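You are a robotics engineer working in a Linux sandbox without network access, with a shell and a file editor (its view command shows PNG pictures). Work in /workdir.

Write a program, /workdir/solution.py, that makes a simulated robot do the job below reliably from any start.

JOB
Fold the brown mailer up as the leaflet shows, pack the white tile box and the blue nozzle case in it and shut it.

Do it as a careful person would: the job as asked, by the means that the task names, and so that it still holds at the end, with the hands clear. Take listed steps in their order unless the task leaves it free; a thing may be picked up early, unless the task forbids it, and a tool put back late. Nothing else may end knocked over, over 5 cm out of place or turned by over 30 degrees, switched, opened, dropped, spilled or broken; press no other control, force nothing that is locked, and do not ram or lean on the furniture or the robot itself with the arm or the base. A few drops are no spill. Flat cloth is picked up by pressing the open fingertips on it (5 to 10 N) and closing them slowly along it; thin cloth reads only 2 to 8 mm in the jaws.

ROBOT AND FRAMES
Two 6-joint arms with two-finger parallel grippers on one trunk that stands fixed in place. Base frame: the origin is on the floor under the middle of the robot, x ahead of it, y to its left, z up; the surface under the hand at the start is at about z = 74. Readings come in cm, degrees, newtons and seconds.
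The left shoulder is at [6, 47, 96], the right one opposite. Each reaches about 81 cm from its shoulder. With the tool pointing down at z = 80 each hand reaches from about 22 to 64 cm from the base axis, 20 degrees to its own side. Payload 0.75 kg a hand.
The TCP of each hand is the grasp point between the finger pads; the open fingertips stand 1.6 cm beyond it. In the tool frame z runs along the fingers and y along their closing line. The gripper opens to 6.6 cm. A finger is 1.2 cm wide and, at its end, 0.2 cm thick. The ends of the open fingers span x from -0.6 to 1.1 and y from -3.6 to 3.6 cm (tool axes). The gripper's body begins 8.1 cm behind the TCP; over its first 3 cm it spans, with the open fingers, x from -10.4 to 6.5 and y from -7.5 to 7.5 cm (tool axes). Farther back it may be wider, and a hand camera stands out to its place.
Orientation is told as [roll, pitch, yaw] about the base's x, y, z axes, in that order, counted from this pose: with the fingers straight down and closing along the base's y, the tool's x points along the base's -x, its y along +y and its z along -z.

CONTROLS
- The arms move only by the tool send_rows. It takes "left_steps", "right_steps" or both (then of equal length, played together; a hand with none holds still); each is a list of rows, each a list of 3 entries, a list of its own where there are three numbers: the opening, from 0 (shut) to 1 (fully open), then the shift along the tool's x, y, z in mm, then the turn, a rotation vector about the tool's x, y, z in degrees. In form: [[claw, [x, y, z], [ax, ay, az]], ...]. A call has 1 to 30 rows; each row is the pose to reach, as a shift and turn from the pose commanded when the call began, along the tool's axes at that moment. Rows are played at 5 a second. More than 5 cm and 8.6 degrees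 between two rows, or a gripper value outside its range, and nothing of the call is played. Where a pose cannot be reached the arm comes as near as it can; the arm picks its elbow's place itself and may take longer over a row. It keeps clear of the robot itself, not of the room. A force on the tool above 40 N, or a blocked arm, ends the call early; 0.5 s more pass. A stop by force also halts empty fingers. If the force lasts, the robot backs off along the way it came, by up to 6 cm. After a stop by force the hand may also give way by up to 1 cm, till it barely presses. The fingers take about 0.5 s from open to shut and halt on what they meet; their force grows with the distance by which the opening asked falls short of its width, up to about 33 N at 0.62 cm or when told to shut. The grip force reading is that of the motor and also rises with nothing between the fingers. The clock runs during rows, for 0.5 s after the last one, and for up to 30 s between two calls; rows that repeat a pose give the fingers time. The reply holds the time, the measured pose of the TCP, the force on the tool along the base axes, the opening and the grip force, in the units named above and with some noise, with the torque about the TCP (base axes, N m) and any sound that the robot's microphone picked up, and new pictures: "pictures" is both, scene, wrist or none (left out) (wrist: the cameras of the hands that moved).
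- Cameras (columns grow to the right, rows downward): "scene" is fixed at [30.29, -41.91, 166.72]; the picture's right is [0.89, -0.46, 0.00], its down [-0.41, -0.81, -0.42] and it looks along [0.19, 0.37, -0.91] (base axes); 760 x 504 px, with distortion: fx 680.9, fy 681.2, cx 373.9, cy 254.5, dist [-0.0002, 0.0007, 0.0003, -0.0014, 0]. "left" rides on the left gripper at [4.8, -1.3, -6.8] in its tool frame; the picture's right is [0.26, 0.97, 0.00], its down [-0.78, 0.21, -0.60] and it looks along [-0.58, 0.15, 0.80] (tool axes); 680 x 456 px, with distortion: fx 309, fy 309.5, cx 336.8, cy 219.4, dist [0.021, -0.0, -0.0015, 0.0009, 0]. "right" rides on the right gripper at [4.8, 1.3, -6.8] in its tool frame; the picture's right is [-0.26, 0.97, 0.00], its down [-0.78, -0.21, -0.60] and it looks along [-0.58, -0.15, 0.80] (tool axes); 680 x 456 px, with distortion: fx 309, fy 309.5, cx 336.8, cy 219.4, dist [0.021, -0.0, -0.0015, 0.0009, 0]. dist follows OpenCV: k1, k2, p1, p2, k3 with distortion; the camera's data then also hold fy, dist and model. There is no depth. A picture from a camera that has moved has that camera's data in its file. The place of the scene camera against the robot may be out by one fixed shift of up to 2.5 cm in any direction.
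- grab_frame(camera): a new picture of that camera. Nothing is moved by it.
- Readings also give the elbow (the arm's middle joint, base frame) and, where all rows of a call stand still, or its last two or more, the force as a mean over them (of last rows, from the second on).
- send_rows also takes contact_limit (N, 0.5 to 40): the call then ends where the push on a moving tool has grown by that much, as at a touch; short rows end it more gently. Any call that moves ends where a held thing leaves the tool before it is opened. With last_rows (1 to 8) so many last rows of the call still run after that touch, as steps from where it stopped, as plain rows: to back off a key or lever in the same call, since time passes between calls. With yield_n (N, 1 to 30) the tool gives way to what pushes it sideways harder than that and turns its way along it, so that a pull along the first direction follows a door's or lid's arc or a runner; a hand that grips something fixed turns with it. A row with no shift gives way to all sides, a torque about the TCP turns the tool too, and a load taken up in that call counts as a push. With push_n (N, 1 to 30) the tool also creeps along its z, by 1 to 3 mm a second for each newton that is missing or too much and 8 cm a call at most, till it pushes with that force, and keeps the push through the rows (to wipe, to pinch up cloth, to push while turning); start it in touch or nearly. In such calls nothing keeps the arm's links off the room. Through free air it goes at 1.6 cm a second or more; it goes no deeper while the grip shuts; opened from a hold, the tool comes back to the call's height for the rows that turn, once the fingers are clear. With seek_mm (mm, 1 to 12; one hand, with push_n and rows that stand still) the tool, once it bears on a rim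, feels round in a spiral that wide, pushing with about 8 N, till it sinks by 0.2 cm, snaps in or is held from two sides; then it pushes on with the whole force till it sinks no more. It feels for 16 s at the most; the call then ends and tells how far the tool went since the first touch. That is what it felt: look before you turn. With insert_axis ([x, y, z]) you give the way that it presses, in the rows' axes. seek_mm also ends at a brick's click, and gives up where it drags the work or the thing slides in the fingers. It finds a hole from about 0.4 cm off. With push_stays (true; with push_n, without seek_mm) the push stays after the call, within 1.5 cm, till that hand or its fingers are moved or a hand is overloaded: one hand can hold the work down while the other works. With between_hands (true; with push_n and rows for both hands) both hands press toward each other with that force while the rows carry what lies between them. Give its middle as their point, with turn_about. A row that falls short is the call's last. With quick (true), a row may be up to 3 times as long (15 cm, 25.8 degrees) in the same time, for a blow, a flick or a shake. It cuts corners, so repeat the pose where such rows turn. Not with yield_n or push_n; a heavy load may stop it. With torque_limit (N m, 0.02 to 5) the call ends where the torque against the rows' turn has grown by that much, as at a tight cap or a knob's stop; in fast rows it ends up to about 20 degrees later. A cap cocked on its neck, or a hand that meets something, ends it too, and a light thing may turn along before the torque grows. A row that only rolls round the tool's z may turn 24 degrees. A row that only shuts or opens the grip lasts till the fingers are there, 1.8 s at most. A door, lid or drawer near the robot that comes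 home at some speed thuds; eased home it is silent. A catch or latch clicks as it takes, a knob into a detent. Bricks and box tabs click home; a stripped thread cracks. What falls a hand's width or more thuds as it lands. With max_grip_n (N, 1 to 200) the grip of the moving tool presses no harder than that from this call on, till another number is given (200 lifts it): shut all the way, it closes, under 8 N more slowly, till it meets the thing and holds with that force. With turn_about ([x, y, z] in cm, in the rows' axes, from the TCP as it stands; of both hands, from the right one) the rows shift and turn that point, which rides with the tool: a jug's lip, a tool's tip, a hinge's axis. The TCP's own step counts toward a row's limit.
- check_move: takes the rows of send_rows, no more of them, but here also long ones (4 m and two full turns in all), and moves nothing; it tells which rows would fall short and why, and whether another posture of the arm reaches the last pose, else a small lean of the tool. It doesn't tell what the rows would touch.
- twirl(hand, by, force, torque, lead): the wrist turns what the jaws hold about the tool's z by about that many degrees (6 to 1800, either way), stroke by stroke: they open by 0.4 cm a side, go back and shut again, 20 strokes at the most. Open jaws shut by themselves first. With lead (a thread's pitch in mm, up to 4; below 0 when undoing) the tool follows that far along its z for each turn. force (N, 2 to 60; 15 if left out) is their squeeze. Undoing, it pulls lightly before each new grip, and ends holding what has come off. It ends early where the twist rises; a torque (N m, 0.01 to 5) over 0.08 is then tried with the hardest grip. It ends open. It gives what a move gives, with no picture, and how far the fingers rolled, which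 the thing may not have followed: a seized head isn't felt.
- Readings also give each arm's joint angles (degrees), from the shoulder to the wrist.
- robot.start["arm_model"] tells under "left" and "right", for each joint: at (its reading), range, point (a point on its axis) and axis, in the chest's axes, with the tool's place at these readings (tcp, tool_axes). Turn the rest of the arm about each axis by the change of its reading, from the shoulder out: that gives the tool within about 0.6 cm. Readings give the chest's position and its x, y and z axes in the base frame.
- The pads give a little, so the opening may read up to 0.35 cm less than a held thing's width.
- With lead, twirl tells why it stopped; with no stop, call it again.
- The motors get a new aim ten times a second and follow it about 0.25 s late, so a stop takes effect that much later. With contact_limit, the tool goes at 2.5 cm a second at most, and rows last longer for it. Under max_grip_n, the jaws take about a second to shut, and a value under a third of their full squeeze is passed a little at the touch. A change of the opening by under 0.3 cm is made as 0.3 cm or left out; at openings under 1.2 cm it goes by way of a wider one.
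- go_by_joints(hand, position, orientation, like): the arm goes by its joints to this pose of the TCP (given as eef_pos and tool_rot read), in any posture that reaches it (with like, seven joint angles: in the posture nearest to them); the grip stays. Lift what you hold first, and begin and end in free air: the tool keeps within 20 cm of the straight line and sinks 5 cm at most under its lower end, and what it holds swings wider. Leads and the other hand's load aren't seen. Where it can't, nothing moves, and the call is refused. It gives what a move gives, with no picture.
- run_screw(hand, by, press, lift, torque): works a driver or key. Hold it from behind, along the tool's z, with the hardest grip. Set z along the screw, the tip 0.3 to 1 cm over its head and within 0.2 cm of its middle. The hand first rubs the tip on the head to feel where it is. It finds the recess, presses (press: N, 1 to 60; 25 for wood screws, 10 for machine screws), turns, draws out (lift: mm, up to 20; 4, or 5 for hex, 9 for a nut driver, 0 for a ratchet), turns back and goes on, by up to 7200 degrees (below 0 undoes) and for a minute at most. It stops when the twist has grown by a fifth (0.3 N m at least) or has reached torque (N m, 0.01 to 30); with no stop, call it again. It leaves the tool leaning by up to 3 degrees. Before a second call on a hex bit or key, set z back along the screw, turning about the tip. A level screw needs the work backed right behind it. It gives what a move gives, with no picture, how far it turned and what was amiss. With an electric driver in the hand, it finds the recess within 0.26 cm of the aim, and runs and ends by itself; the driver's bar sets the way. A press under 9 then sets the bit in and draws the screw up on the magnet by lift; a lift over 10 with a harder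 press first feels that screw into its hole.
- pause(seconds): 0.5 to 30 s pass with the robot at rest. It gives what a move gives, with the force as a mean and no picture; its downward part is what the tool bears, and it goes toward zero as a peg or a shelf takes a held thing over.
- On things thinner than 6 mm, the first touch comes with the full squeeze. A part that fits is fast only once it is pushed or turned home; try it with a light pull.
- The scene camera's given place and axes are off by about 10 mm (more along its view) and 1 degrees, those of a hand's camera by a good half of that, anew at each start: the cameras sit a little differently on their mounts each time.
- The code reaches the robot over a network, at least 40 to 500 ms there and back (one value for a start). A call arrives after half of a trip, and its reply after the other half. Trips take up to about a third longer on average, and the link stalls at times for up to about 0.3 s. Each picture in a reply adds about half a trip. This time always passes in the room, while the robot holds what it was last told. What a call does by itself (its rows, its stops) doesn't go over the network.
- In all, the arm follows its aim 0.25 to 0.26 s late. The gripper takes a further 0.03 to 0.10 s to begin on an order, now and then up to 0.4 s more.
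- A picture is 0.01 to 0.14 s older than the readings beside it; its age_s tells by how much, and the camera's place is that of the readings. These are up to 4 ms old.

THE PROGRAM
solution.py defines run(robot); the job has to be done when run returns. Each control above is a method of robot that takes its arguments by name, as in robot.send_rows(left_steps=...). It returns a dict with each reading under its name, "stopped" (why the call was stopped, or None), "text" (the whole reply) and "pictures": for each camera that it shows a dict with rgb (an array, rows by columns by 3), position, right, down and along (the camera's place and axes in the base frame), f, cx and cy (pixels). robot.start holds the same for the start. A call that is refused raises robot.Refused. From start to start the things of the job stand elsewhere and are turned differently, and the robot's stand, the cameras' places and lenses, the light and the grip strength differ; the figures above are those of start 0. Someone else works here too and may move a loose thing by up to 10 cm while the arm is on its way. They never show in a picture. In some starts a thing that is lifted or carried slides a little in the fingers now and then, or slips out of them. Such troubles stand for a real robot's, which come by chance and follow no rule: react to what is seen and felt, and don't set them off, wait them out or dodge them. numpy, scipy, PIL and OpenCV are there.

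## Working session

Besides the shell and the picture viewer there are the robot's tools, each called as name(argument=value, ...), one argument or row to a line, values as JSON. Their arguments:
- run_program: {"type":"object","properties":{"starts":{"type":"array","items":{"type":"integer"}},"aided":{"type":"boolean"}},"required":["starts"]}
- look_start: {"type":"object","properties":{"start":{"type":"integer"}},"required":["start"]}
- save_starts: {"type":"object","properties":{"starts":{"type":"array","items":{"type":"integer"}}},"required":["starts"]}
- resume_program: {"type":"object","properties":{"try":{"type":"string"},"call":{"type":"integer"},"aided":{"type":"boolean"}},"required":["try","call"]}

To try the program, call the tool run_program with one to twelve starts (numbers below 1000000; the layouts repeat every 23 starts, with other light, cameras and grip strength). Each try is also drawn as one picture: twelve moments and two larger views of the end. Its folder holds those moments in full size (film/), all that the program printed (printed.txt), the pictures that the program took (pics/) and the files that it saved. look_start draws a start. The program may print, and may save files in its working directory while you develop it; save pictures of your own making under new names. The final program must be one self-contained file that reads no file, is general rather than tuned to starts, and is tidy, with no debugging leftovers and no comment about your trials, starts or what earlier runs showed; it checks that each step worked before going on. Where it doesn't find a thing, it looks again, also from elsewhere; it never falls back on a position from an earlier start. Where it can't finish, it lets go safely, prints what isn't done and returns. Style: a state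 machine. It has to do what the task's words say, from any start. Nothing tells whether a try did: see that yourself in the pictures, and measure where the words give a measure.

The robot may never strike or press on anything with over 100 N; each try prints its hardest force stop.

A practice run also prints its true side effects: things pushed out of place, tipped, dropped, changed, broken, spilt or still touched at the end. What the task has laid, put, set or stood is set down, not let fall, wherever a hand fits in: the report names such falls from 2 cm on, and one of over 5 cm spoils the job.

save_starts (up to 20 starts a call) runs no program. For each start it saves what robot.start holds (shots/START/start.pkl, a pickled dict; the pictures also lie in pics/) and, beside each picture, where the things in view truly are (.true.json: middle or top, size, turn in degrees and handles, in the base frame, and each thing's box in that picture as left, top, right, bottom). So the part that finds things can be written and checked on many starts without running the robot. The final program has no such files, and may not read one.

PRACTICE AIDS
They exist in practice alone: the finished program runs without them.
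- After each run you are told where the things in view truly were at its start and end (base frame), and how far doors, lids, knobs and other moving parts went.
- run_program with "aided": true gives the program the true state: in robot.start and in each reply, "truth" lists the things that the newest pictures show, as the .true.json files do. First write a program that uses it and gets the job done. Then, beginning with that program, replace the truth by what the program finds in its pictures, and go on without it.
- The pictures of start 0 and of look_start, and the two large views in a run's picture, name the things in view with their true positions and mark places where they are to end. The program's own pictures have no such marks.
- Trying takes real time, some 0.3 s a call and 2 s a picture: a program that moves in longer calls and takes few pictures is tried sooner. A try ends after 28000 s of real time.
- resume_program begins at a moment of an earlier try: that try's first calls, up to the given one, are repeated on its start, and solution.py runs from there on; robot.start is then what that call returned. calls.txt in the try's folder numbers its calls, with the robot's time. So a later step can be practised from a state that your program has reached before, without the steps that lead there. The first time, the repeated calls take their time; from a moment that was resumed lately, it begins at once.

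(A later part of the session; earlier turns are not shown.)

```bash
cd /workdir; ls; ls dev src runs 2>/dev/null | head -120; cat src/a_motion.py
```

```text
dev
pics
runs
shots
solution.py
src
start0
dev:
__pycache__
base0.py
bot.py
cal1.py
cal11.pkl
cal2.py
cal3.py
chk.py
dims.py
dry.py
flat.py
fr1.py
fr2.py
fr3.py
geo.py
go.sh
hull.py
kin.py
lab.py
last.sh
lock
mont.py
rect.py
srch.py
steps.py

runs:
003_start0
004_start11
004_start6
005_start11
006_start11
007_start11
008_start11
009_start11
010_start11
011_start11
012_start11
013_start11
014_start11
015_start11
016_start11
017_start11
018_start11
019_start11
020_start11
021_start11
022_start11
023_start11
024_start11
025_start11
026_start11
027_start11
028_start11
029_start11
030_start11
031_start11
032_start11
033_start11
034_start11
035_start11
036_start11
037_start11

src:
a_motion.py
b_mailer.py
import cv2
import numpy as np
from collections import namedtuple
from scipy.optimize import least_squares
from scipy.spatial import cKDTree
from scipy.spatial.transform import Rotation

# Units are cm, degrees and newtons throughout.
EX, EY, EZ = np.eye(3)
ZERO = np.zeros(3)
SIDE = {"left": 1, "right": -1}
OTHER = {"left": "right", "right": "left"}


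class Trouble(Exception):
    """A step cannot be finished."""


# ---------------------------------------------------------------- geometry

def sin(a):
    return np.sin(np.radians(a))


def cos(a):
    return np.cos(np.radians(a))


def vec(*v):
    return np.array(v, float)


def norm(v):
    return float(np.linalg.norm(v))


def unit(v):
    return np.asarray(v, float) / norm(v)


def rot(v):
    """Rotation matrix of a rotation vector."""
    return cv2.Rodrigues(np.radians(np.asarray(v, float)))[0]


def rotvec(R):
    return Rotation.from_matrix(R).as_rotvec(degrees=True)


def tool(z, x):
    """Tool axes with the fingers along z and the camera side toward x."""
    z = unit(z)
    x = unit(x - z * (x @ z))
    return np.stack([x, np.cross(z, x), z], 1)


def aim(hand, azimuth, elevation, roll):
    """Tool axes for a hand that reaches in from its own side of the mailer.

    Azimuth swings the wrist toward the lid. At roll 0 the camera hangs below
    the fingers, at -90 it faces the robot, at 180 it is on top."""
    s = SIDE[hand]
    flat = vec(sin(azimuth), s * cos(azimuth), 0)
    below = flat * sin(elevation) - EZ * cos(elevation)
    across = vec(cos(azimuth), -s * sin(azimuth), 0)
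    return tool(-flat * cos(elevation) - EZ * sin(elevation), below * cos(roll) + across * sin(roll))


# -------------------------------------------------------------------- arms

# A goal for a hand in the mailer's frame: the point midway between the
# fingertips, the tool's axes, the opening and the force that it is to exert.
Key = namedtuple("Key", "p R grip force", defaults=[ZERO])

TIP = 1.6
HALF_OPENING = 3.3
JOINTS = [0, 1, 3, 4, 5, 6]
JOINT_STIFFNESS = vec(.75, 4, 4, .175, .65, .175)
JOINT_LAG = vec(.18, .75, .5, .1, .3, .25)
JOINT_SAG = vec(0, .45, -.1, 0, .1, 0)


def finger_key(p, R, grip, side, force=ZERO):
    """The key that puts the pad of the finger on the given side at p."""
    y = R[:, 1] * np.sign(R[:, 1] @ side)
    return Key(p - y * HALF_OPENING * grip - .45 * R[:, 0], R, grip, force)


class Arm:
    """Kinematics of one arm, its calibration and what it has been told."""

    def __init__(self, name, start):
        model = start["arm_model"][name]
        chest = vec(0, 0, round(start["chest position"][2]))
        self.name = name
        self.zero = np.array(model["at"])[JOINTS]
        self.limits = np.array(model["range"])[JOINTS]
        self.points = np.array(model["point"])[JOINTS] + chest
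        self.axes = np.array([unit(a) for a in np.array(model["axis"])[JOINTS]])
        self.tcp = np.array(model["tcp"]) + chest
        self.tcp_axes = Rotation.from_matrix(np.array(model["tool_axes"]).T).as_matrix()
        self.shoulder = vec(6, 47 * SIDE[name], chest[2])
        # Joint offsets, camera shift and turn, shoulder shift and turn.
        self.errors = np.zeros(18)
        self.grip = 1.0
        self.lagging = np.zeros(6)
        self.sag = JOINT_SAG.copy()
        self.read(start)
        self.reset()

    def chain(self, q):
        R, t, points, axes = np.eye(3), ZERO, [], []
        for point, axis, angle in zip(self.points, self.axes, q - self.zero):
            points.append(R @ point + t)
            axes.append(R @ axis)
            Q = rot(axis * angle)
            t, R = t + R @ (point - Q @ point), R @ Q
        return R @ self.tcp + t, R @ self.tcp_axes, np.array(points), np.array(axes)

    def invert(self, p, R, q):
        """Joint angles near q for a pose as the motors read it, and what is left over."""
        weight = vec(1, 1, 1, .3, .3, .3)
        for _ in range(40):
            p_now, R_now, points, axes = self.chain(q)
            miss = np.r_[p - p_now, rotvec(R @ R_now.T)] * weight
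            if norm(miss) < .005:
                break
            J = np.vstack([np.radians(np.cross(axes, p_now - points)).T, axes.T]) * weight[:, None]
            dq = np.linalg.solve(J.T @ J + 1e-4 * np.eye(6), J.T @ miss)
            q = np.clip(q + dq * min(1, 15 / np.abs(dq).max()), *self.limits.T)
        return q, norm(miss)

    def true_tcp(self, q, errors=None):
        e = self.errors if errors is None else errors
        p, R = self.chain(q + e[:6])[:2]
        B = rot(e[15:])
        return B @ (p - self.shoulder) + self.shoulder + e[12:15], B @ R

    def tip(self, q):
        p, R = self.true_tcp(q)
        return p + TIP * R[:, 2], R

    def solve(self, tip, R, q):
        e = self.errors
        B = rot(e[15:])
        p = B.T @ (tip - TIP * R[:, 2] - self.shoulder - e[12:15]) + self.shoulder
        q, miss = self.invert(p, B.T @ R, q + e[:6])
        return q - e[:6], miss

    def read(self, reply):
        R = Rotation.from_euler("xyz", reply[self.name + "_tool_rot"], degrees=True).as_matrix()
        q = np.array(reply[self.name + "_joint angles"])[JOINTS]
        self.measured = self.invert(np.array(reply[self.name + "_eef_pos"]), R * [-1, 1, -1], q)[0]
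        self.width = reply[self.name + "_gripper_width"]

    def reset(self):
        """After a stop the robot takes the pose where it stands as the commanded one."""
        self.goal = self.measured.copy()
        self.force = ZERO
        self.command = self.chain(self.goal)[:2]

    def lead(self, q, force):
        """The pose to command so that the soft joints stand at q and exert this force."""
        self.lagging = np.clip(self.lagging + (q - self.goal) / .25, -1, 1)
        self.goal, self.force = q, force
        p, R, points, axes = self.chain(q)
        torque = np.cross(axes, p + TIP * R[:, 2] - points) @ force / 100
        return self.chain(q + JOINT_LAG * self.lagging - self.sag + torque / JOINT_STIFFNESS)[:2]


class Rig:
    """Moves both hands through keys that are given in the mailer's frame."""

    def __init__(self, robot):
        self.robot = robot
        self.arms = {name: Arm(name, robot.start) for name in SIDE}
        self.origin, self.axes = vec(35, 0, 74), np.eye(3)

    def call(self, control, **arguments):
        reply = getattr(self.robot, control)(**arguments)
        if "left_eef_pos" in reply:
            for arm in self.arms.values():
                arm.read(reply)
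        return reply

    def local(self, p, R):
        return self.axes.T @ (p - self.origin), self.axes.T @ R

    def key(self, hand):
        """What the hand was last told."""
        arm = self.arms[hand]
        return Key(*self.local(*arm.tip(arm.goal)), arm.grip, self.axes.T @ arm.force)

    def at(self, hand):
        """Where the fingertips have got to."""
        arm = self.arms[hand]
        return self.local(*arm.tip(arm.measured))[0]

    def lag(self, hand):
        return self.key(hand).p - self.at(hand)

    def joints(self, hand, p, R, q):
        q, miss = self.arms[hand].solve(self.origin + self.axes @ p, self.axes @ R, q)
        if miss > .5:
            raise Trouble(f"a pose is out of the {hand} arm's reach")
        return q

    def posture(self, hand, key):
        """Joint angles for a key with the wrist bent downward, or None if it is out of reach."""
        arm = self.arms[hand]
        for forearm, roll in ((0, 0), (70, -110), (-70, 110), (40, 110), (-40, -110)):
            q, miss = arm.solve(self.origin + self.axes @ key.p, self.axes @ key.R, vec(45, 35, 95, forearm, 50, roll))
            if miss < .1 and q[4] > 0 and q[2] > 25:
                return q
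        return None

    def travel(self, paths, **options):
        """Move through free air by the joints; each hand goes through its keys at its own pace."""
        plan = {}
        for hand, keys in paths.items():
            arm, plan[hand] = self.arms[hand], []
            q = arm.goal
            for key in keys:
                end = self.posture(hand, key)
                if end is None:
                    raise Trouble(f"a pose is out of the {hand} arm's reach")
                way = [arm.tip(q + (end - q) * u) for u in np.linspace(0, 1, 9)]
                count = int(np.ceil(8 * max(max(norm(b[0] - a[0]) / 3.8, norm(rotvec(a[1].T @ b[1])) / 7.8, .1)
                                            for a, b in zip(way, way[1:]))))
                plan[hand] += [(q + (end - q) * u, key.grip, ZERO) for u in np.arange(1, count + 1) / count]
                q = end
        count = max(map(len, plan.values()))
        return self.play({hand: rows + rows[-1:] * (count - len(rows)) for hand, rows in plan.items()}, **options)

    def go(self, paths, step=.7, turn=6.5, dwell=0, **options):
        """Play each hand's keys in straight lines; keys of the same index are reached together."""
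        last = {hand: self.key(hand) for hand in paths}
        plan = {hand: [] for hand in paths}
        for i in range(max(map(len, paths.values()))):
            goal = {hand: keys[min(i, len(keys) - 1)] for hand, keys in paths.items()}
            count = int(np.ceil(max(max(1, norm(goal[h].p - a.p) / step, norm(rotvec(a.R.T @ goal[h].R)) / turn,
                                        norm((goal[h].force - a.force) * [1, 1, .3]) / 2) for h, a in last.items())))
            for hand, a in last.items():
                b = goal[hand]
                q = plan[hand][-1][0] if plan[hand] else self.arms[hand].goal
                swing = rotvec(a.R.T @ b.R)
                for u in np.arange(1, count + 1) / count:
                    q = self.joints(hand, a.p + (b.p - a.p) * u, a.R @ rot(swing * u), q)
                    plan[hand].append((q, a.grip + (b.grip - a.grip) * u, a.force + (b.force - a.force) * u))
            last = goal
        return self.play({hand: rows + rows[-1:] * dwell for hand, rows in plan.items()}, **options)

    def play(self, plan, **options):
        """Send rows of joint goals, opening and force. Tells whether all were played."""
        poses = {hand: [(*self.arms[hand].command, self.arms[hand].grip)] for hand in plan}
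        for rows in zip(*plan.values()):
            ends = {h: (*self.arms[h].lead(q, self.axes @ force), grip) for h, (q, grip, force) in zip(plan, rows)}
            moves = {h: (p - poses[h][-1][0], rotvec(poses[h][-1][1].T @ R)) for h, (p, R, _) in ends.items()}
            count = int(np.ceil(max(max(1, norm(d) / 4.8, norm(w) / 8.3) for d, w in moves.values())))
            for hand, (d, w) in moves.items():
                p, R, _ = poses[hand][-1]
                poses[hand] += [(p + d * u, R @ rot(w * u), ends[hand][2]) for u in np.arange(1, count + 1) / count]
        for i in range(0, len(next(iter(poses.values()))) - 1, 30):
            steps = {}
            for hand, track in poses.items():
                (p0, R0, _), *batch = track[i:i + 31]
                steps[hand + "_steps"] = [[float(np.clip(grip, 0, 1)), (10 * R0.T @ (p - p0)).tolist(),
                                           rotvec(R0.T @ R).tolist()] for p, R, grip in batch]
                self.arms[hand].command, self.arms[hand].grip = batch[-1][:2], batch[-1][2]
            reply = self.call("send_rows", **steps, **options)
            short = [hand for hand in SIDE if hand + " hand out of reach" in reply["text"]]
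            for hand in SIDE if reply["stopped"] else short:
                self.arms[hand].reset()
            if reply["stopped"] or short:
                return False
        return True

    def settle(self, *hands, tolerance=.12):
        """In free air, trim the joints' commands until the fingertips are at their goal."""
        for _ in range(3):
            off = [hand for hand in hands if norm(self.lag(hand)) > tolerance]
            if not off:
                return
            for arm in map(self.arms.get, off):
                miss = arm.goal - arm.measured
                miss[np.abs(miss) < .06] = 0
                arm.sag = arm.sag - miss * np.where(np.sign(miss) * arm.lagging > .9, .8, .3)
                arm.lagging = np.where(miss != 0, np.sign(miss), arm.lagging)
            self.play({hand: [(self.arms[hand].goal, self.arms[hand].grip, ZERO)] * 2 for hand in off})
```

```bash
cd /workdir; cat src/b_mailer.py; cat dev/steps.py
```

```text
# ------------------------------------------------------------------ mailer
# The mailer's frame has its origin on the table under the middle of the base,
# x toward the lid, y to the left. Outlines are those of the flat blank.

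CARD = .28
Panel = namedtuple("Panel", "parent hinge out outline")


def arc(x, y, radius, start, end, count):
    return [(x + radius * cos(a), y + radius * sin(a)) for a in np.linspace(start, end, count)]


def mirrored(half):
    return half + [(x, -y) for x, y in half[::-1]]


def lay_out_panels():
    panels = {
        "base": Panel(None, ZERO, EX, mirrored([(-4.64, 8.33), (4.64, 8.33)])),
        "front": Panel("base", -4.64 * EX, -EX, mirrored(arc(-10.7, 0, 1.1, 15, 90, 4) + [(-10.7, 8), (-4.64, 8)])),
        "back": Panel("base", 4.64 * EX, EX, mirrored([(4.64, 8), (10.75, 8)])),
        "lid": Panel("back", 10.75 * EX, EX, mirrored([(10.75, 7.2), (19.7, 7.2)])),
        "tuck": Panel("lid", 19.7 * EX, EX, mirrored([(19.7, 6.7)] + arc(22.9, 4.4, 2.3, 90, 0, 5))),
    }
    ear = [(4.95, 8), (10.55, 8), (10.45, 9.7), (8.9, 12.2), (5.3, 12.2), (4.95, 11.9)]
    wing = [(10.95, 7.2), (11.6, 9.2), (13, 11), (14.9, 12.3), (17.2, 12.3), (19.1, 7.2)]
    for side, s in SIDE.items():
        for name, parent, outline in (
                ("front ear", "front", [(-x, y) for x, y in ear]),
                ("back ear", "back", ear),
                ("wing", "lid", wing),
                ("outer", "base", [(-4.78, 8.33), (4.78, 8.33), (4.78, 14.43), (-4.78, 14.43)]),
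                ("top", side + " outer", [(-4.38, 14.43), (4.38, 14.43), (4.38, 15.1), (-4.38, 15.1)]),
                ("inner", side + " top", [(-4.35, 15.1), (4.35, 15.1), (4.05, 21.05), (-4.05, 21.05)])):
            panels[f"{side} {name}"] = Panel(parent, s * outline[0][1] * EY, s * EY, [(x, s * y) for x, y in outline])
    return panels


PANELS = lay_out_panels()


def fold(angles):
    """Turn and shift of every panel for the given crease angles."""
    poses = {"base": (np.eye(3), ZERO)}
    for name, panel in list(PANELS.items())[1:]:
        R, t = poses[panel.parent]
        Q = rot(np.cross(panel.out, EZ) * angles.get(name, 0))
        hinge = panel.hinge + EZ * CARD / 2
        poses[name] = R @ Q, t + R @ (hinge - Q @ hinge)
    return poses


def spot(angles, name, x, y, z=0.0):
    """Where a point of the flat blank lies once folded, and the way its panel's inner face looks."""
    R, t = fold(angles)[name]
    return R @ vec(x, y, z) + t, R[:, 2]
from lab import *
def rise(g,h,d):
    k=g.key(h)._replace(force=ZERO); g.go({h:[k,k._replace(p=k.p+d)]},step=2)
def hold(g,h,x,y,R,grip=0,press=17,up=3):
    z=CARD+max(0,-R[2,0]); g.go({h:[Key(vec(x,y,z+up),R,grip)]},step=3.5); g.go({h:[Key(vec(x,y,z+.9),R,grip),Key(vec(x,y,z),R,grip),Key(vec(x,y,z),R,grip,-press*EZ)]},step=1.2)
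def braced(g,h,keys,share=.9):
    k=g.key(OTHER[h]); return {h:keys,OTHER[h]:[k._replace(force=vec(*(-share*a.force[:2]),k.force[2])) for a in keys]}
def need(ok,what):
    if not DRY and not ok: raise Trouble(what)
def pry(g,h,R,t0,top,F=7,T=2.5):
    s=SIDE[h]; hinge=vec(-4.64,4.8*s,0); L=6.06; c=min(1.3,L*sin(t0)*1.3)
    d=lambda t: vec(-cos(t),0,sin(t)); f=lambda t: -F*np.interp(t,(15,60),(1,.45))*d(t)+T*min(1,(t-t0)/10)*d(t+90)
    def at(t,dx=0,dz=0,f=ZERO,grip=1):
        k=finger_key(hinge+L*d(t)+c*R[:,2]+vec(-dx,0,dz),R,grip,-EX,f); k.p[2]=max(k.p[2],finger_key(vec(0,0,dz),R,grip,-EX).p[2]); return k
    down=-2*EZ*(t0<10); dz=-.15*(t0<10)
    g.go({h:[at(t0,.8,2.5),at(t0,.6,.8)]},step=2)
    seq=[at(t0,.55,z) for z in(.4,.1,dz)]+[at(t0,v,dz,down) for v in(.4,.2,0)]+[at(t0,0,dz,down+f(t0)*k) for k in(.25,.5,.75,1,1)]
    ts=t0+np.degrees(np.r_[np.arange(0,1.1,.15),np.arange(1.3,9,.3)]/L); ts=ts[ts<=top]
    g.go(braced(g,h,seq+[at(t,f=f(t),grip=np.interp(t,(50,85),(1,.5))) for t in ts])); g.show('pried',h,A={'front':top}); t=ts[-1]
    if top<80: g.go(braced(g,h,[at(t,f=f(t)*.5),at(t),at(t,.5),at(t,1.2)])); g.show('off',h,A={'front':9}); g.true_frame()
def drag(g,goal):
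    R={h:aim(h,0,70,180) for h in SIDE}; at=lambda h,z,f=ZERO: Key(vec(0,11.5*SIDE[h],z),R[h],0,f)
    g.travel({h:[at(h,5)] for h in SIDE}); g.go({h:[at(h,1.2),at(h,CARD),at(h,CARD,-6*EZ)] for h in SIDE},step=1.2); g.show('down',*SIDE)
    W=g.axes.T@rot([0,0,goal[2]]); t=g.axes.T@(vec(*goal[:2],74)-g.origin)
    g.go({h:[Key(W@at(h,CARD).p+t,W@R[h],0,-6*EZ+2*unit(W@at(h,CARD).p+t-at(h,CARD).p))] for h in SIDE},step=.6,dwell=1); g.show('drag',*SIDE)
    g.go({h:[g.key(h)._replace(force=ZERO),g.key(h)._replace(force=ZERO,p=g.key(h).p+4*EZ)] for h in SIDE},step=2)
    g.origin,g.axes=vec(*goal[:2],74),rot([0,0,goal[2]]); g.true_frame(); g.show('dragged')
def wall_key(h,angle=90,grip=0,press=0,r=3.7,roll=0,y=4.8):
    s=SIDE[h]; Q=rot([0,angle-90,0]); W=rot([-s*roll,0,0]); c=vec(0,8.33*s,0)
    return Key(c+W@(vec(-4.64,y*s,.14)+Q@(r*EZ)-c),W@Q@aim(h,0,70,180),grip,-press*EZ)
def front_up(g,h):
    o=OTHER[h]; s=SIDE[h]; R=wall_key(h,80).R
    g.travel({o:[Key(vec(.8,-.5*s,4),aim(o,0,65,180),0)],h:[Key(vec(-7.5,8*s,5),R,1)]}); hold(g,o,.8,-.5*s,aim(o,0,65,180),up=2); g.show('held',o); g.true_frame()
    for k in range(4):
        t0=max(0,g.A.get('front',0)); pry(g,h,R,t0,85 if t0>4 else 30)
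        if t0>4: break
    g.go(braced(g,h,[wall_key(h,86,.3,r=4.2),wall_key(h,88,.2)]),step=.4); g.show('up',h,A={'front':88})
    g.go({h:[wall_key(h,88)]},dwell=3,max_grip_n=25); g.show('pinched',h); need(g.arms[h].width>.1,'pinch'); g.go({h:[wall_key(h,90,press=10)]}); rise(g,o,vec(0,-5*s,7)); g.show('alone',h); g.true_frame()
def wing_key(h,th,lam,ph,grip,force=ZERO,y=8.2,x=13.8):
    Q,t=fold({'back':th,'lid':lam-th,h+' wing':ph})[h+' wing']; s=SIDE[h]
    return Key(Q@vec(x,s*y,.14)+t,tool(-s*Q[:,1],-Q[:,0]),grip,force)
def wing_grip(g,h,th,lam,ph):
    Q,t=fold({'back':th,'lid':lam-th,h+' wing':ph})[h+' wing']; p=Q.T@(g.at(h)-t); return dict(x=p[0],y=p[1]*SIDE[h])
def follow(g,h,path,marks,limit=4,A=None,brace=True,tries=3):
    push=0
    for u in marks:
        k=path(u); t=unit(path(u+.5).p-path(u-.5).p)
        for _ in range(tries):
            keys=[k._replace(force=k.force+push*t)]; g.go(braced(g,h,keys) if brace else {h:keys},step=.6); behind=g.lag(h)@t
            g.show(f'follow {u} {push:.1f}',h,A=A and A(u)); push=np.clip(push+1.2*behind,-2,limit)
            if behind<.7: break
    return behind<1
def under_wing(g,h):
    o=OTHER[h]; s=SIDE[h]; R=wing_key(h,0,0,42,0).R; low=lambda y,z: finger_key(vec(15,s*y,z),R,.5,-EZ)
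    g.travel({h:[low(14.5,5),low(14,.7)]}); g.go({o:[wall_key(o),wall_key(o,roll=10)]},turn=3); g.show('tilt',o,h)
    g.go({h:[low(10.3,.7)]}); g.go({o:[wall_key(o),wall_key(o,press=14)]},turn=3); g.show('under',o,h); g.true_frame()
def back_up(g,h):
    o=OTHER[h]; s=SIDE[h]
    g.go({o:[wall_key(o,100,press=6),wall_key(o,130,press=6)]},dwell=1); g.show('over',o,A={'front':130}); g.go({o:[wall_key(o,90,press=4),wall_key(o,72),wall_key(o,72,.35)]},dwell=1); g.show('back',o,A={'front':69})
    R=rot([0,-16,0])@aim(o,0,65,180); g.go({o:[wall_key(o,72,.35,r=8),Key(vec(-3,0,8),R,0)]},step=2); g.true_frame(); hold(g,o,-1.8,1.5*s,R,up=4); g.show('held',o); g.true_frame()
    g.go({h:[wing_key(h,3,3,38,.4)]}); g.go({h:[wing_key(h,3,3,38,0)]},dwell=2,max_grip_n=33); g.show('wing',h,A={'back':3,h+' wing':38}); need(g.arms[h].width>.1,'wing')
    at=wing_grip(g,h,1,3,38); print(at); lam=lambda t: np.interp(t,(0,25,45,70,135),(0,24,34,36,42)); ph=lambda t: np.interp(t,(6,45,122),(38,30,26))
    def path(t):
        f=-np.interp(t,(6,30),(0,2.5))*vec(cos(t),0,sin(t))+np.interp(t,(3,15,40,65,135),(0,2,2.5,3.8,3.8))*vec(-sin(t),0,cos(t))
        return wing_key(h,t,lam(t),ph(t),0,f,**at)
    follow(g,h,path,(18,35,50,65,82,99,115,130),A=lambda t:{'back':t,'lid':lam(t)-t,h+' wing':ph(t)}); g.pic('scene')
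    g.go(braced(g,h,[wing_key(h,100,38,25,0,-2*EZ,**at),wing_key(h,72,30,25,0,**at),wing_key(h,72,30,25,.4,**at)]),step=1); g.go({h:[wing_key(h,72,30,25,.4,y=14)]},step=2); g.show('let go',h,A={'back':64,'lid':-40,h+' wing':15}); need(g.A['back']>50,'back')
    rise(g,o,7*EZ); g.true_frame()
def grab_wall(g,h):
    a=np.clip(g.A['front'],70,90); g.travel({h:[wall_key(h,a,.5,r=9)]}); g.go({h:[wall_key(h,a,.5),wall_key(h,a,.2)]},step=1.5); g.go({h:[wall_key(h,a)]},dwell=3,max_grip_n=25)
    g.go({h:[wall_key(h,a,press=4),wall_key(h,press=10)]}); g.show('took',h,A={'front':90}); need(g.arms[h].width>.1,'pinch'); g.true_frame()
def leave_wall(g,o):
    g.go({o:[wall_key(o),wall_key(o,90,.4)]},dwell=2); g.go({o:[wall_key(o,90,.4,r=8.5),wall_key(o,90,.4,r=10,y=12)]},step=2); g.show('left it',o); g.true_frame()
def back_ear(g,h):
    s=SIDE[h]; R=aim(h,0,45,-90); th=g.A['back']; up=max(th+5,80)
    def ear(ph,t,r=3,off=0,N=0):
        p,n=spot({'back':t,h+' back ear':ph},h+' back ear',7.9,(8+r)*s,-.1-off); return Key(p-n*.45-.45*R[:,0],R,0,n*N)
    k=ear(-5,th,off=.7); g.travel({h:[k._replace(p=k.p-4*R[:,2])]}); g.go({h:[k]},step=1.5); g.show('ear0',h)
    g.go({h:[ear(20,up,N=1),ear(50,up,N=1.2),ear(90,up,2.7,N=1.2),ear(130,up-5,3.2,N=1.2)]}); g.show('ear',h,A={h+' back ear':130,'back':up-5})
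    k=ear(70,th,off=1.5); g.go({h:[ear(95,th,2.8),k,k._replace(p=k.p-3*R[:,2])]},step=1.5); g.show('ear off',h,A={h+' back ear':65,'back':th}); need(g.A[h+' back ear']>35,'ear')
def front_ear(g,h):
    s=SIDE[h]; R=rot([0,8,0])@aim(h,0,72,-90)
    def ear(ph,off=0,dz=0):
        p,n=spot({'front':90,h+' front ear':ph},h+' front ear',-8.4,11*s,-.1-off); return Key(p-n*.55-.45*R[:,0]+dz*EZ,R,0)
    g.travel({h:[ear(-5,.8,4.5)]}); g.go({h:[ear(-5,.8)]},step=2); g.show('ear0',h)
    g.go({h:[ear(a) for a in range(10,171,20)]},step=.7); g.show('ear',h,A={h+' front ear':165})
    g.go({h:[ear(150),ear(130),ear(130,0,4.5)]},step=1.5); g.show('ear off',h,A={h+' front ear':81}); need(g.A[h+' front ear']>65,'ear')
def roll(g,h):
    s=SIDE[h]; o=OTHER[h]
    def key(O,P,I,el,grip,a):
        p,n=spot({h+' outer':O,h+' top':P,h+' inner':I},h+' inner',0,s*(15.1+a),-.1); return finger_key(p,aim(h,0,el,-90),grip,vec(0,-s*sin(el),cos(el)))
    R=aim(h,0,45,-90); low=lambda y,z: Key(vec(.45,s*y,z),R,0)
    g.travel({h:[low(23,7)]}); g.go({h:[low(23,.7)]},step=2); g.go({o:[wall_key(o),wall_key(o,roll=8)]},turn=3); g.show('tilt',o,h)
    g.go({h:[low(19.2,.7)]}); g.go({o:[wall_key(o),wall_key(o,87,press=12)]},turn=3); g.show('under',o,h); g.true_frame(); need(sum(g.A.get(h+k,0) for k in(' outer',' top',' inner'))>4,'under')
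    for a in((25,15,0,45,0,3.5),(55,18,0,45,0,3),(90,20,5,45,0,2.5),(90,20,5,45,.85,2.5),(90,50,10,50,.9,2.5),(90,85,10,58,.85,2.8),(90,90,40,68,.7,3.5),(90,80,80,75,.4,3.6)):
        g.go({h:[key(*a)],o:[wall_key(o,87 if a[0]<90 else 90,press=12)]},step=.6); g.show(f'roll {a[:3]}',h,A=dict(zip((h+' outer',h+' top',h+' inner'),a),**{h+' back ear':90}))
    for k in range(3):
        for el in(76,85,94):
            g.go({h:[Key(vec(.45,s*(7.6+.3*(el>85)),2.9),aim(h,0,el,-90),0)]},turn=3,dwell=1,max_grip_n=25); g.show(f'el {el}',h)
        if DRY or g.A[h+' top']>82 or k: break
    g.go({h:[Key(vec(.45,s*8,2.9),aim(h,0,90,-90),.45)]},dwell=2); rise(g,h,6*EZ); g.show('up',h); g.true_frame(); g.pic('scene'); need(g.A[h+' outer']>80,'latch')
def detent(g,h):
    s=SIDE[h]; o=OTHER[h]; th=g.A['back']; lam=th+g.A['lid']
    g.travel({h:[Key(vec(3,15*s,13),aim(h,0,60,-90),.6),wing_key(h,th,lam,25,.6,y=14)]})
    g.go({o:[wall_key(o),wall_key(o,90,.3)]},dwell=1); g.go({o:[wall_key(o,90,.3,y=-4.8)]},step=1.5); g.go({o:[wall_key(o,y=-4.8)]},dwell=3,max_grip_n=30); g.go({o:[wall_key(o,press=12,y=-4.8)]}); g.true_frame(); g.show('moved',o)
    g.go({h:[wing_key(h,th,lam,25,.6),wing_key(h,th,lam,25,.2)]},step=1.5); g.go({h:[wing_key(h,th,lam,25,0)]},dwell=2,max_grip_n=30); g.show('wing',h)
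    at=wing_grip(g,h,th,lam,25)
    for a,N in((th,0),(th+6,1.5),(80,3),(86,4),(90,5),(90,8),(90,11),(90,14)):
        g.go(braced(g,h,[wing_key(h,a,12,25,0,vec(-N,0,-.2*N),**at)]),step=.4,dwell=1); g.show(f'push {a} {N}',h,o,A={'back':a,'lid':12-a})
        if g.A['back']>87: break
    g.go(braced(g,h,[wing_key(h,90,12,25,0),wing_key(h,88,45,25,0),wing_key(h,88,45,25,.4)])); g.go({h:[wing_key(h,88,45,25,.4,y=14)]},step=2); g.show('pushed',h); g.pic('scene')
```

```bash
cd /workdir; cat dev/lab.py; cat dev/dry.py; cat solution.py; cat dev/last.sh; cat dev/mont.py
```

```text
"""development harness round the program in src/"""
import sys,os,glob,pickle,builtins,copy,types
import numpy as np
np.set_printoptions(precision=2,suppress=True,linewidth=170)
sys.path.insert(0,'/workdir/dev')
for _f in sorted(glob.glob('/workdir/src/*.py')): exec(compile(open(_f).read(),_f,'exec'),globals())
import geo
_out=None
def print(*a):
    global _out
    if DRY: return builtins.print(*a)
    _out=_out or open('out.txt','w'); builtins.print(*a,file=_out,flush=True)
DRY=False
SHORT={'front':'F','back':'B','lid':'L','tuck':'T'}
for _s in SIDE:
    for _n,_k in(('front ear','FE'),('back ear','BE'),('wing','W'),('outer','O'),('top','P'),('inner','I')): SHORT[f'{_s} {_n}']=_s[0]+_k
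TRUE={'front wall':'front','back wall':'back','lid':'lid','tuck flap':'tuck'}
for _s in SIDE:
    for _n,_k in(('front ear','front ear'),('back ear','back ear'),('lid wing','wing'),('outer wall','outer'),('wall top','top'),('inner wall','inner')): TRUE[f'{_s} {_n}']=f'{_s} {_k}'
class Fake:
    def __init__(s,start): s.start=start
class LabRig(Rig):
    def __init__(s,robot):
        s.n=0; s.log=[]; s.A={}; s.last=robot.start; s.worst={}; super().__init__(robot)
    def state(s): return pickle.dumps({k:({h:a.__dict__ for h,a in v.items()} if k=='arms' else v) for k,v in s.__dict__.items() if k not in('robot','log','last')})
    def load(s,st):
        d=pickle.loads(st)
        for h,a in d.pop('arms').items(): s.arms[h].__dict__.update(a)
        s.__dict__.update(d)
    def call(s,control,**k):
        if DRY:
            for a in s.arms.values(): a.measured=a.goal.copy(); a.width=a.grip*6.6
            s.n+=1; s.t=getattr(s,'t',0)+.8+.2*len(k.get('left_steps') or k.get('right_steps') or []); return {'stopped':None,'text':''}
        r=super().call(control,**k); s.n+=1; s.last={**s.last,**r}
        ex=[l for l in r.get('text','').split('\n') if l and not l.startswith(('time','left_','right_','chest','left joints','right joints','stops so far'))]
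        if ex and control!='grab_frame': print('  !!',s.n,ex)
        for t in r.get('truth',[]):
            n=t['name'].replace('brown mailer ','')
            if 'now' in t: s.A[TRUE.get(n,n)]=t['now']
        s.log.append({'n':s.n,'r':r,'S':s.state()}); return r
    def save(s):
        if not DRY: pickle.dump(s.log,open('log.pkl','wb'))
    def truth(s): return {t['name']:t for t in s.last.get('truth',[])}
    def true_frame(s):
        t=s.truth().get('brown mailer')
        if t and not DRY: s.origin=vec(*t['centre'][:2],74); s.axes=rot([0,0,t['yaw']+90])
    def pic(s,*cams):
        for c in cams: DRY or s.call('grab_frame',camera=c)
    def show(s,tag='',*hands,A=None):
        if DRY:
            if A: s.A.update(A)
            a={SHORT[k]:v for k,v in s.A.items()}; K={h:s.key(h) for h in SIDE}; o=f'{tag} t={s.t:.0f} apart={geo.apart(K["left"][:3],K["right"][:3])}'
            for h in hands: o+=f' | {h[0]} {K[h].p.round(1)} q{s.arms[h].goal.round(0).astype(int)} '+geo.fmt(geo.clear(*K[h][:3],h,a,.6))
            return print(o)
        o=f"#{s.n} {tag} t={s.last.get('time')}"; m=s.truth().get('brown mailer')
        for h in hands: o+=f" |{h[0]}{s.at(h).round(1)} d{-s.lag(h).round(1)} F{(s.axes.T@s.last[h+'_contact_force']).round(0).astype(int)} w{s.last[h+'_gripper_width']}"
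        if m: o+=f" |box{m['centre'][:2]} {m['yaw']+90:.0f}"+(f" t{m['tilt']}" if m['tilt'] else '')
        seen={TRUE.get(n.replace('brown mailer ','')) for n in s.truth()}
        print(o,' '.join(f"{SHORT.get(k,k)}={v:.0f}{'' if k in seen else '?'}" for k,v in s.A.items() if abs(v)>1.5))
def resume(robot,run,call):
    log={l.get('n',i):l for i,l in enumerate(pickle.load(open(f'/workdir/runs/{run}/log.pkl','rb')))}
    if DRY: robot=Fake(pickle.load(open(f'/workdir/shots/{run.split("start")[1]}/start.pkl','rb')))
    g=LabRig(robot)
    if 'S' in log[call]: g.load(log[call]['S'])
    else:
        import bot
        for h,H in pickle.loads(log[call]['H']).items(): g.arms[h].__dict__.update(errors=H.x,goal=H.q,command=H.cmd,lagging=H.dir,sag=H.bias,force=H.F,grip=H.g,measured=H.qm)
    g.n=call; g.last={**g.last,**log[call]['r']}
    if DRY:
        t=g.truth().get('brown mailer'); g.t=0
        if t: g.origin=vec(*t['centre'][:2],74); g.axes=rot([0,0,t['yaw']+90])
    return g
import sys; sys.path.insert(0,'/workdir/dev'); sys.path.insert(0,'/workdir')
import os; os.chdir('/tmp')
import lab; lab.DRY=True
import solution; solution.run(None)
import sys; sys.path.insert(0,'/workdir/dev')
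from steps import *
def run(robot):
    g=resume(robot,'036_start11',22); g.true_frame()
    try: body(g)
    except Trouble as e: print('TROUBLE',e); g.pic('scene')
    finally: g.save()
def body(g):
    back_up(g,'left'); grab_wall(g,'right'); back_ear(g,'left'); front_ear(g,'left'); roll(g,'left')
    leave_wall(g,'right'); grab_wall(g,'left'); back_ear(g,'right'); front_ear(g,'right'); roll(g,'right')
    detent(g,'right')
#!/bin/bash
date +%T; n=$(ls /workdir/runs | tail -1 | cut -c1-3)
for d in /workdir/runs/${n}_*; do echo $d; cut -c1-${1:-220} $d/out.txt; grep -A14 Traceback $d/printed.txt; done; true
import sys,glob,cv2,numpy as np,os
a=sys.argv[1:]; d=sorted(glob.glob('/workdir/runs/*/'))[-1]
if a and os.path.isdir('/workdir/runs/'+a[0]): d='/workdir/runs/'+a.pop(0)+'/'
pat=a[0] if a else '*'; lo=int(a[1]) if len(a)>1 else 1; hi=int(a[2]) if len(a)>2 else 9999; W=int(a[3]) if len(a)>3 else 3
f=[x for x in sorted(glob.glob(d+f'pics/*{pat}.png')) if lo<=int(os.path.basename(x)[:3])<=hi]; w=1500//W; h=w*2//3; ims=[]
for x in f:
    im=cv2.imread(x)
    if 'scene' not in x: im=cv2.rotate(im,cv2.ROTATE_180)
    elif os.environ.get('CROP'): x0,y0,cw=map(int,os.environ['CROP'].split(',')); im=im[y0:y0+cw*2//3,x0:x0+cw]
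    im=cv2.resize(im,(w,h),interpolation=cv2.INTER_AREA if im.shape[1]>w else cv2.INTER_CUBIC); cv2.putText(im,os.path.basename(x)[:-4],(4,16),0,.5,(0,0,255),1); ims.append(im)
while len(ims)%W: ims.append(ims[0]*0)
cv2.imwrite('/tmp/a.png',np.vstack([np.hstack(ims[i:i+W]) for i in range(0,len(ims),W)]))
```

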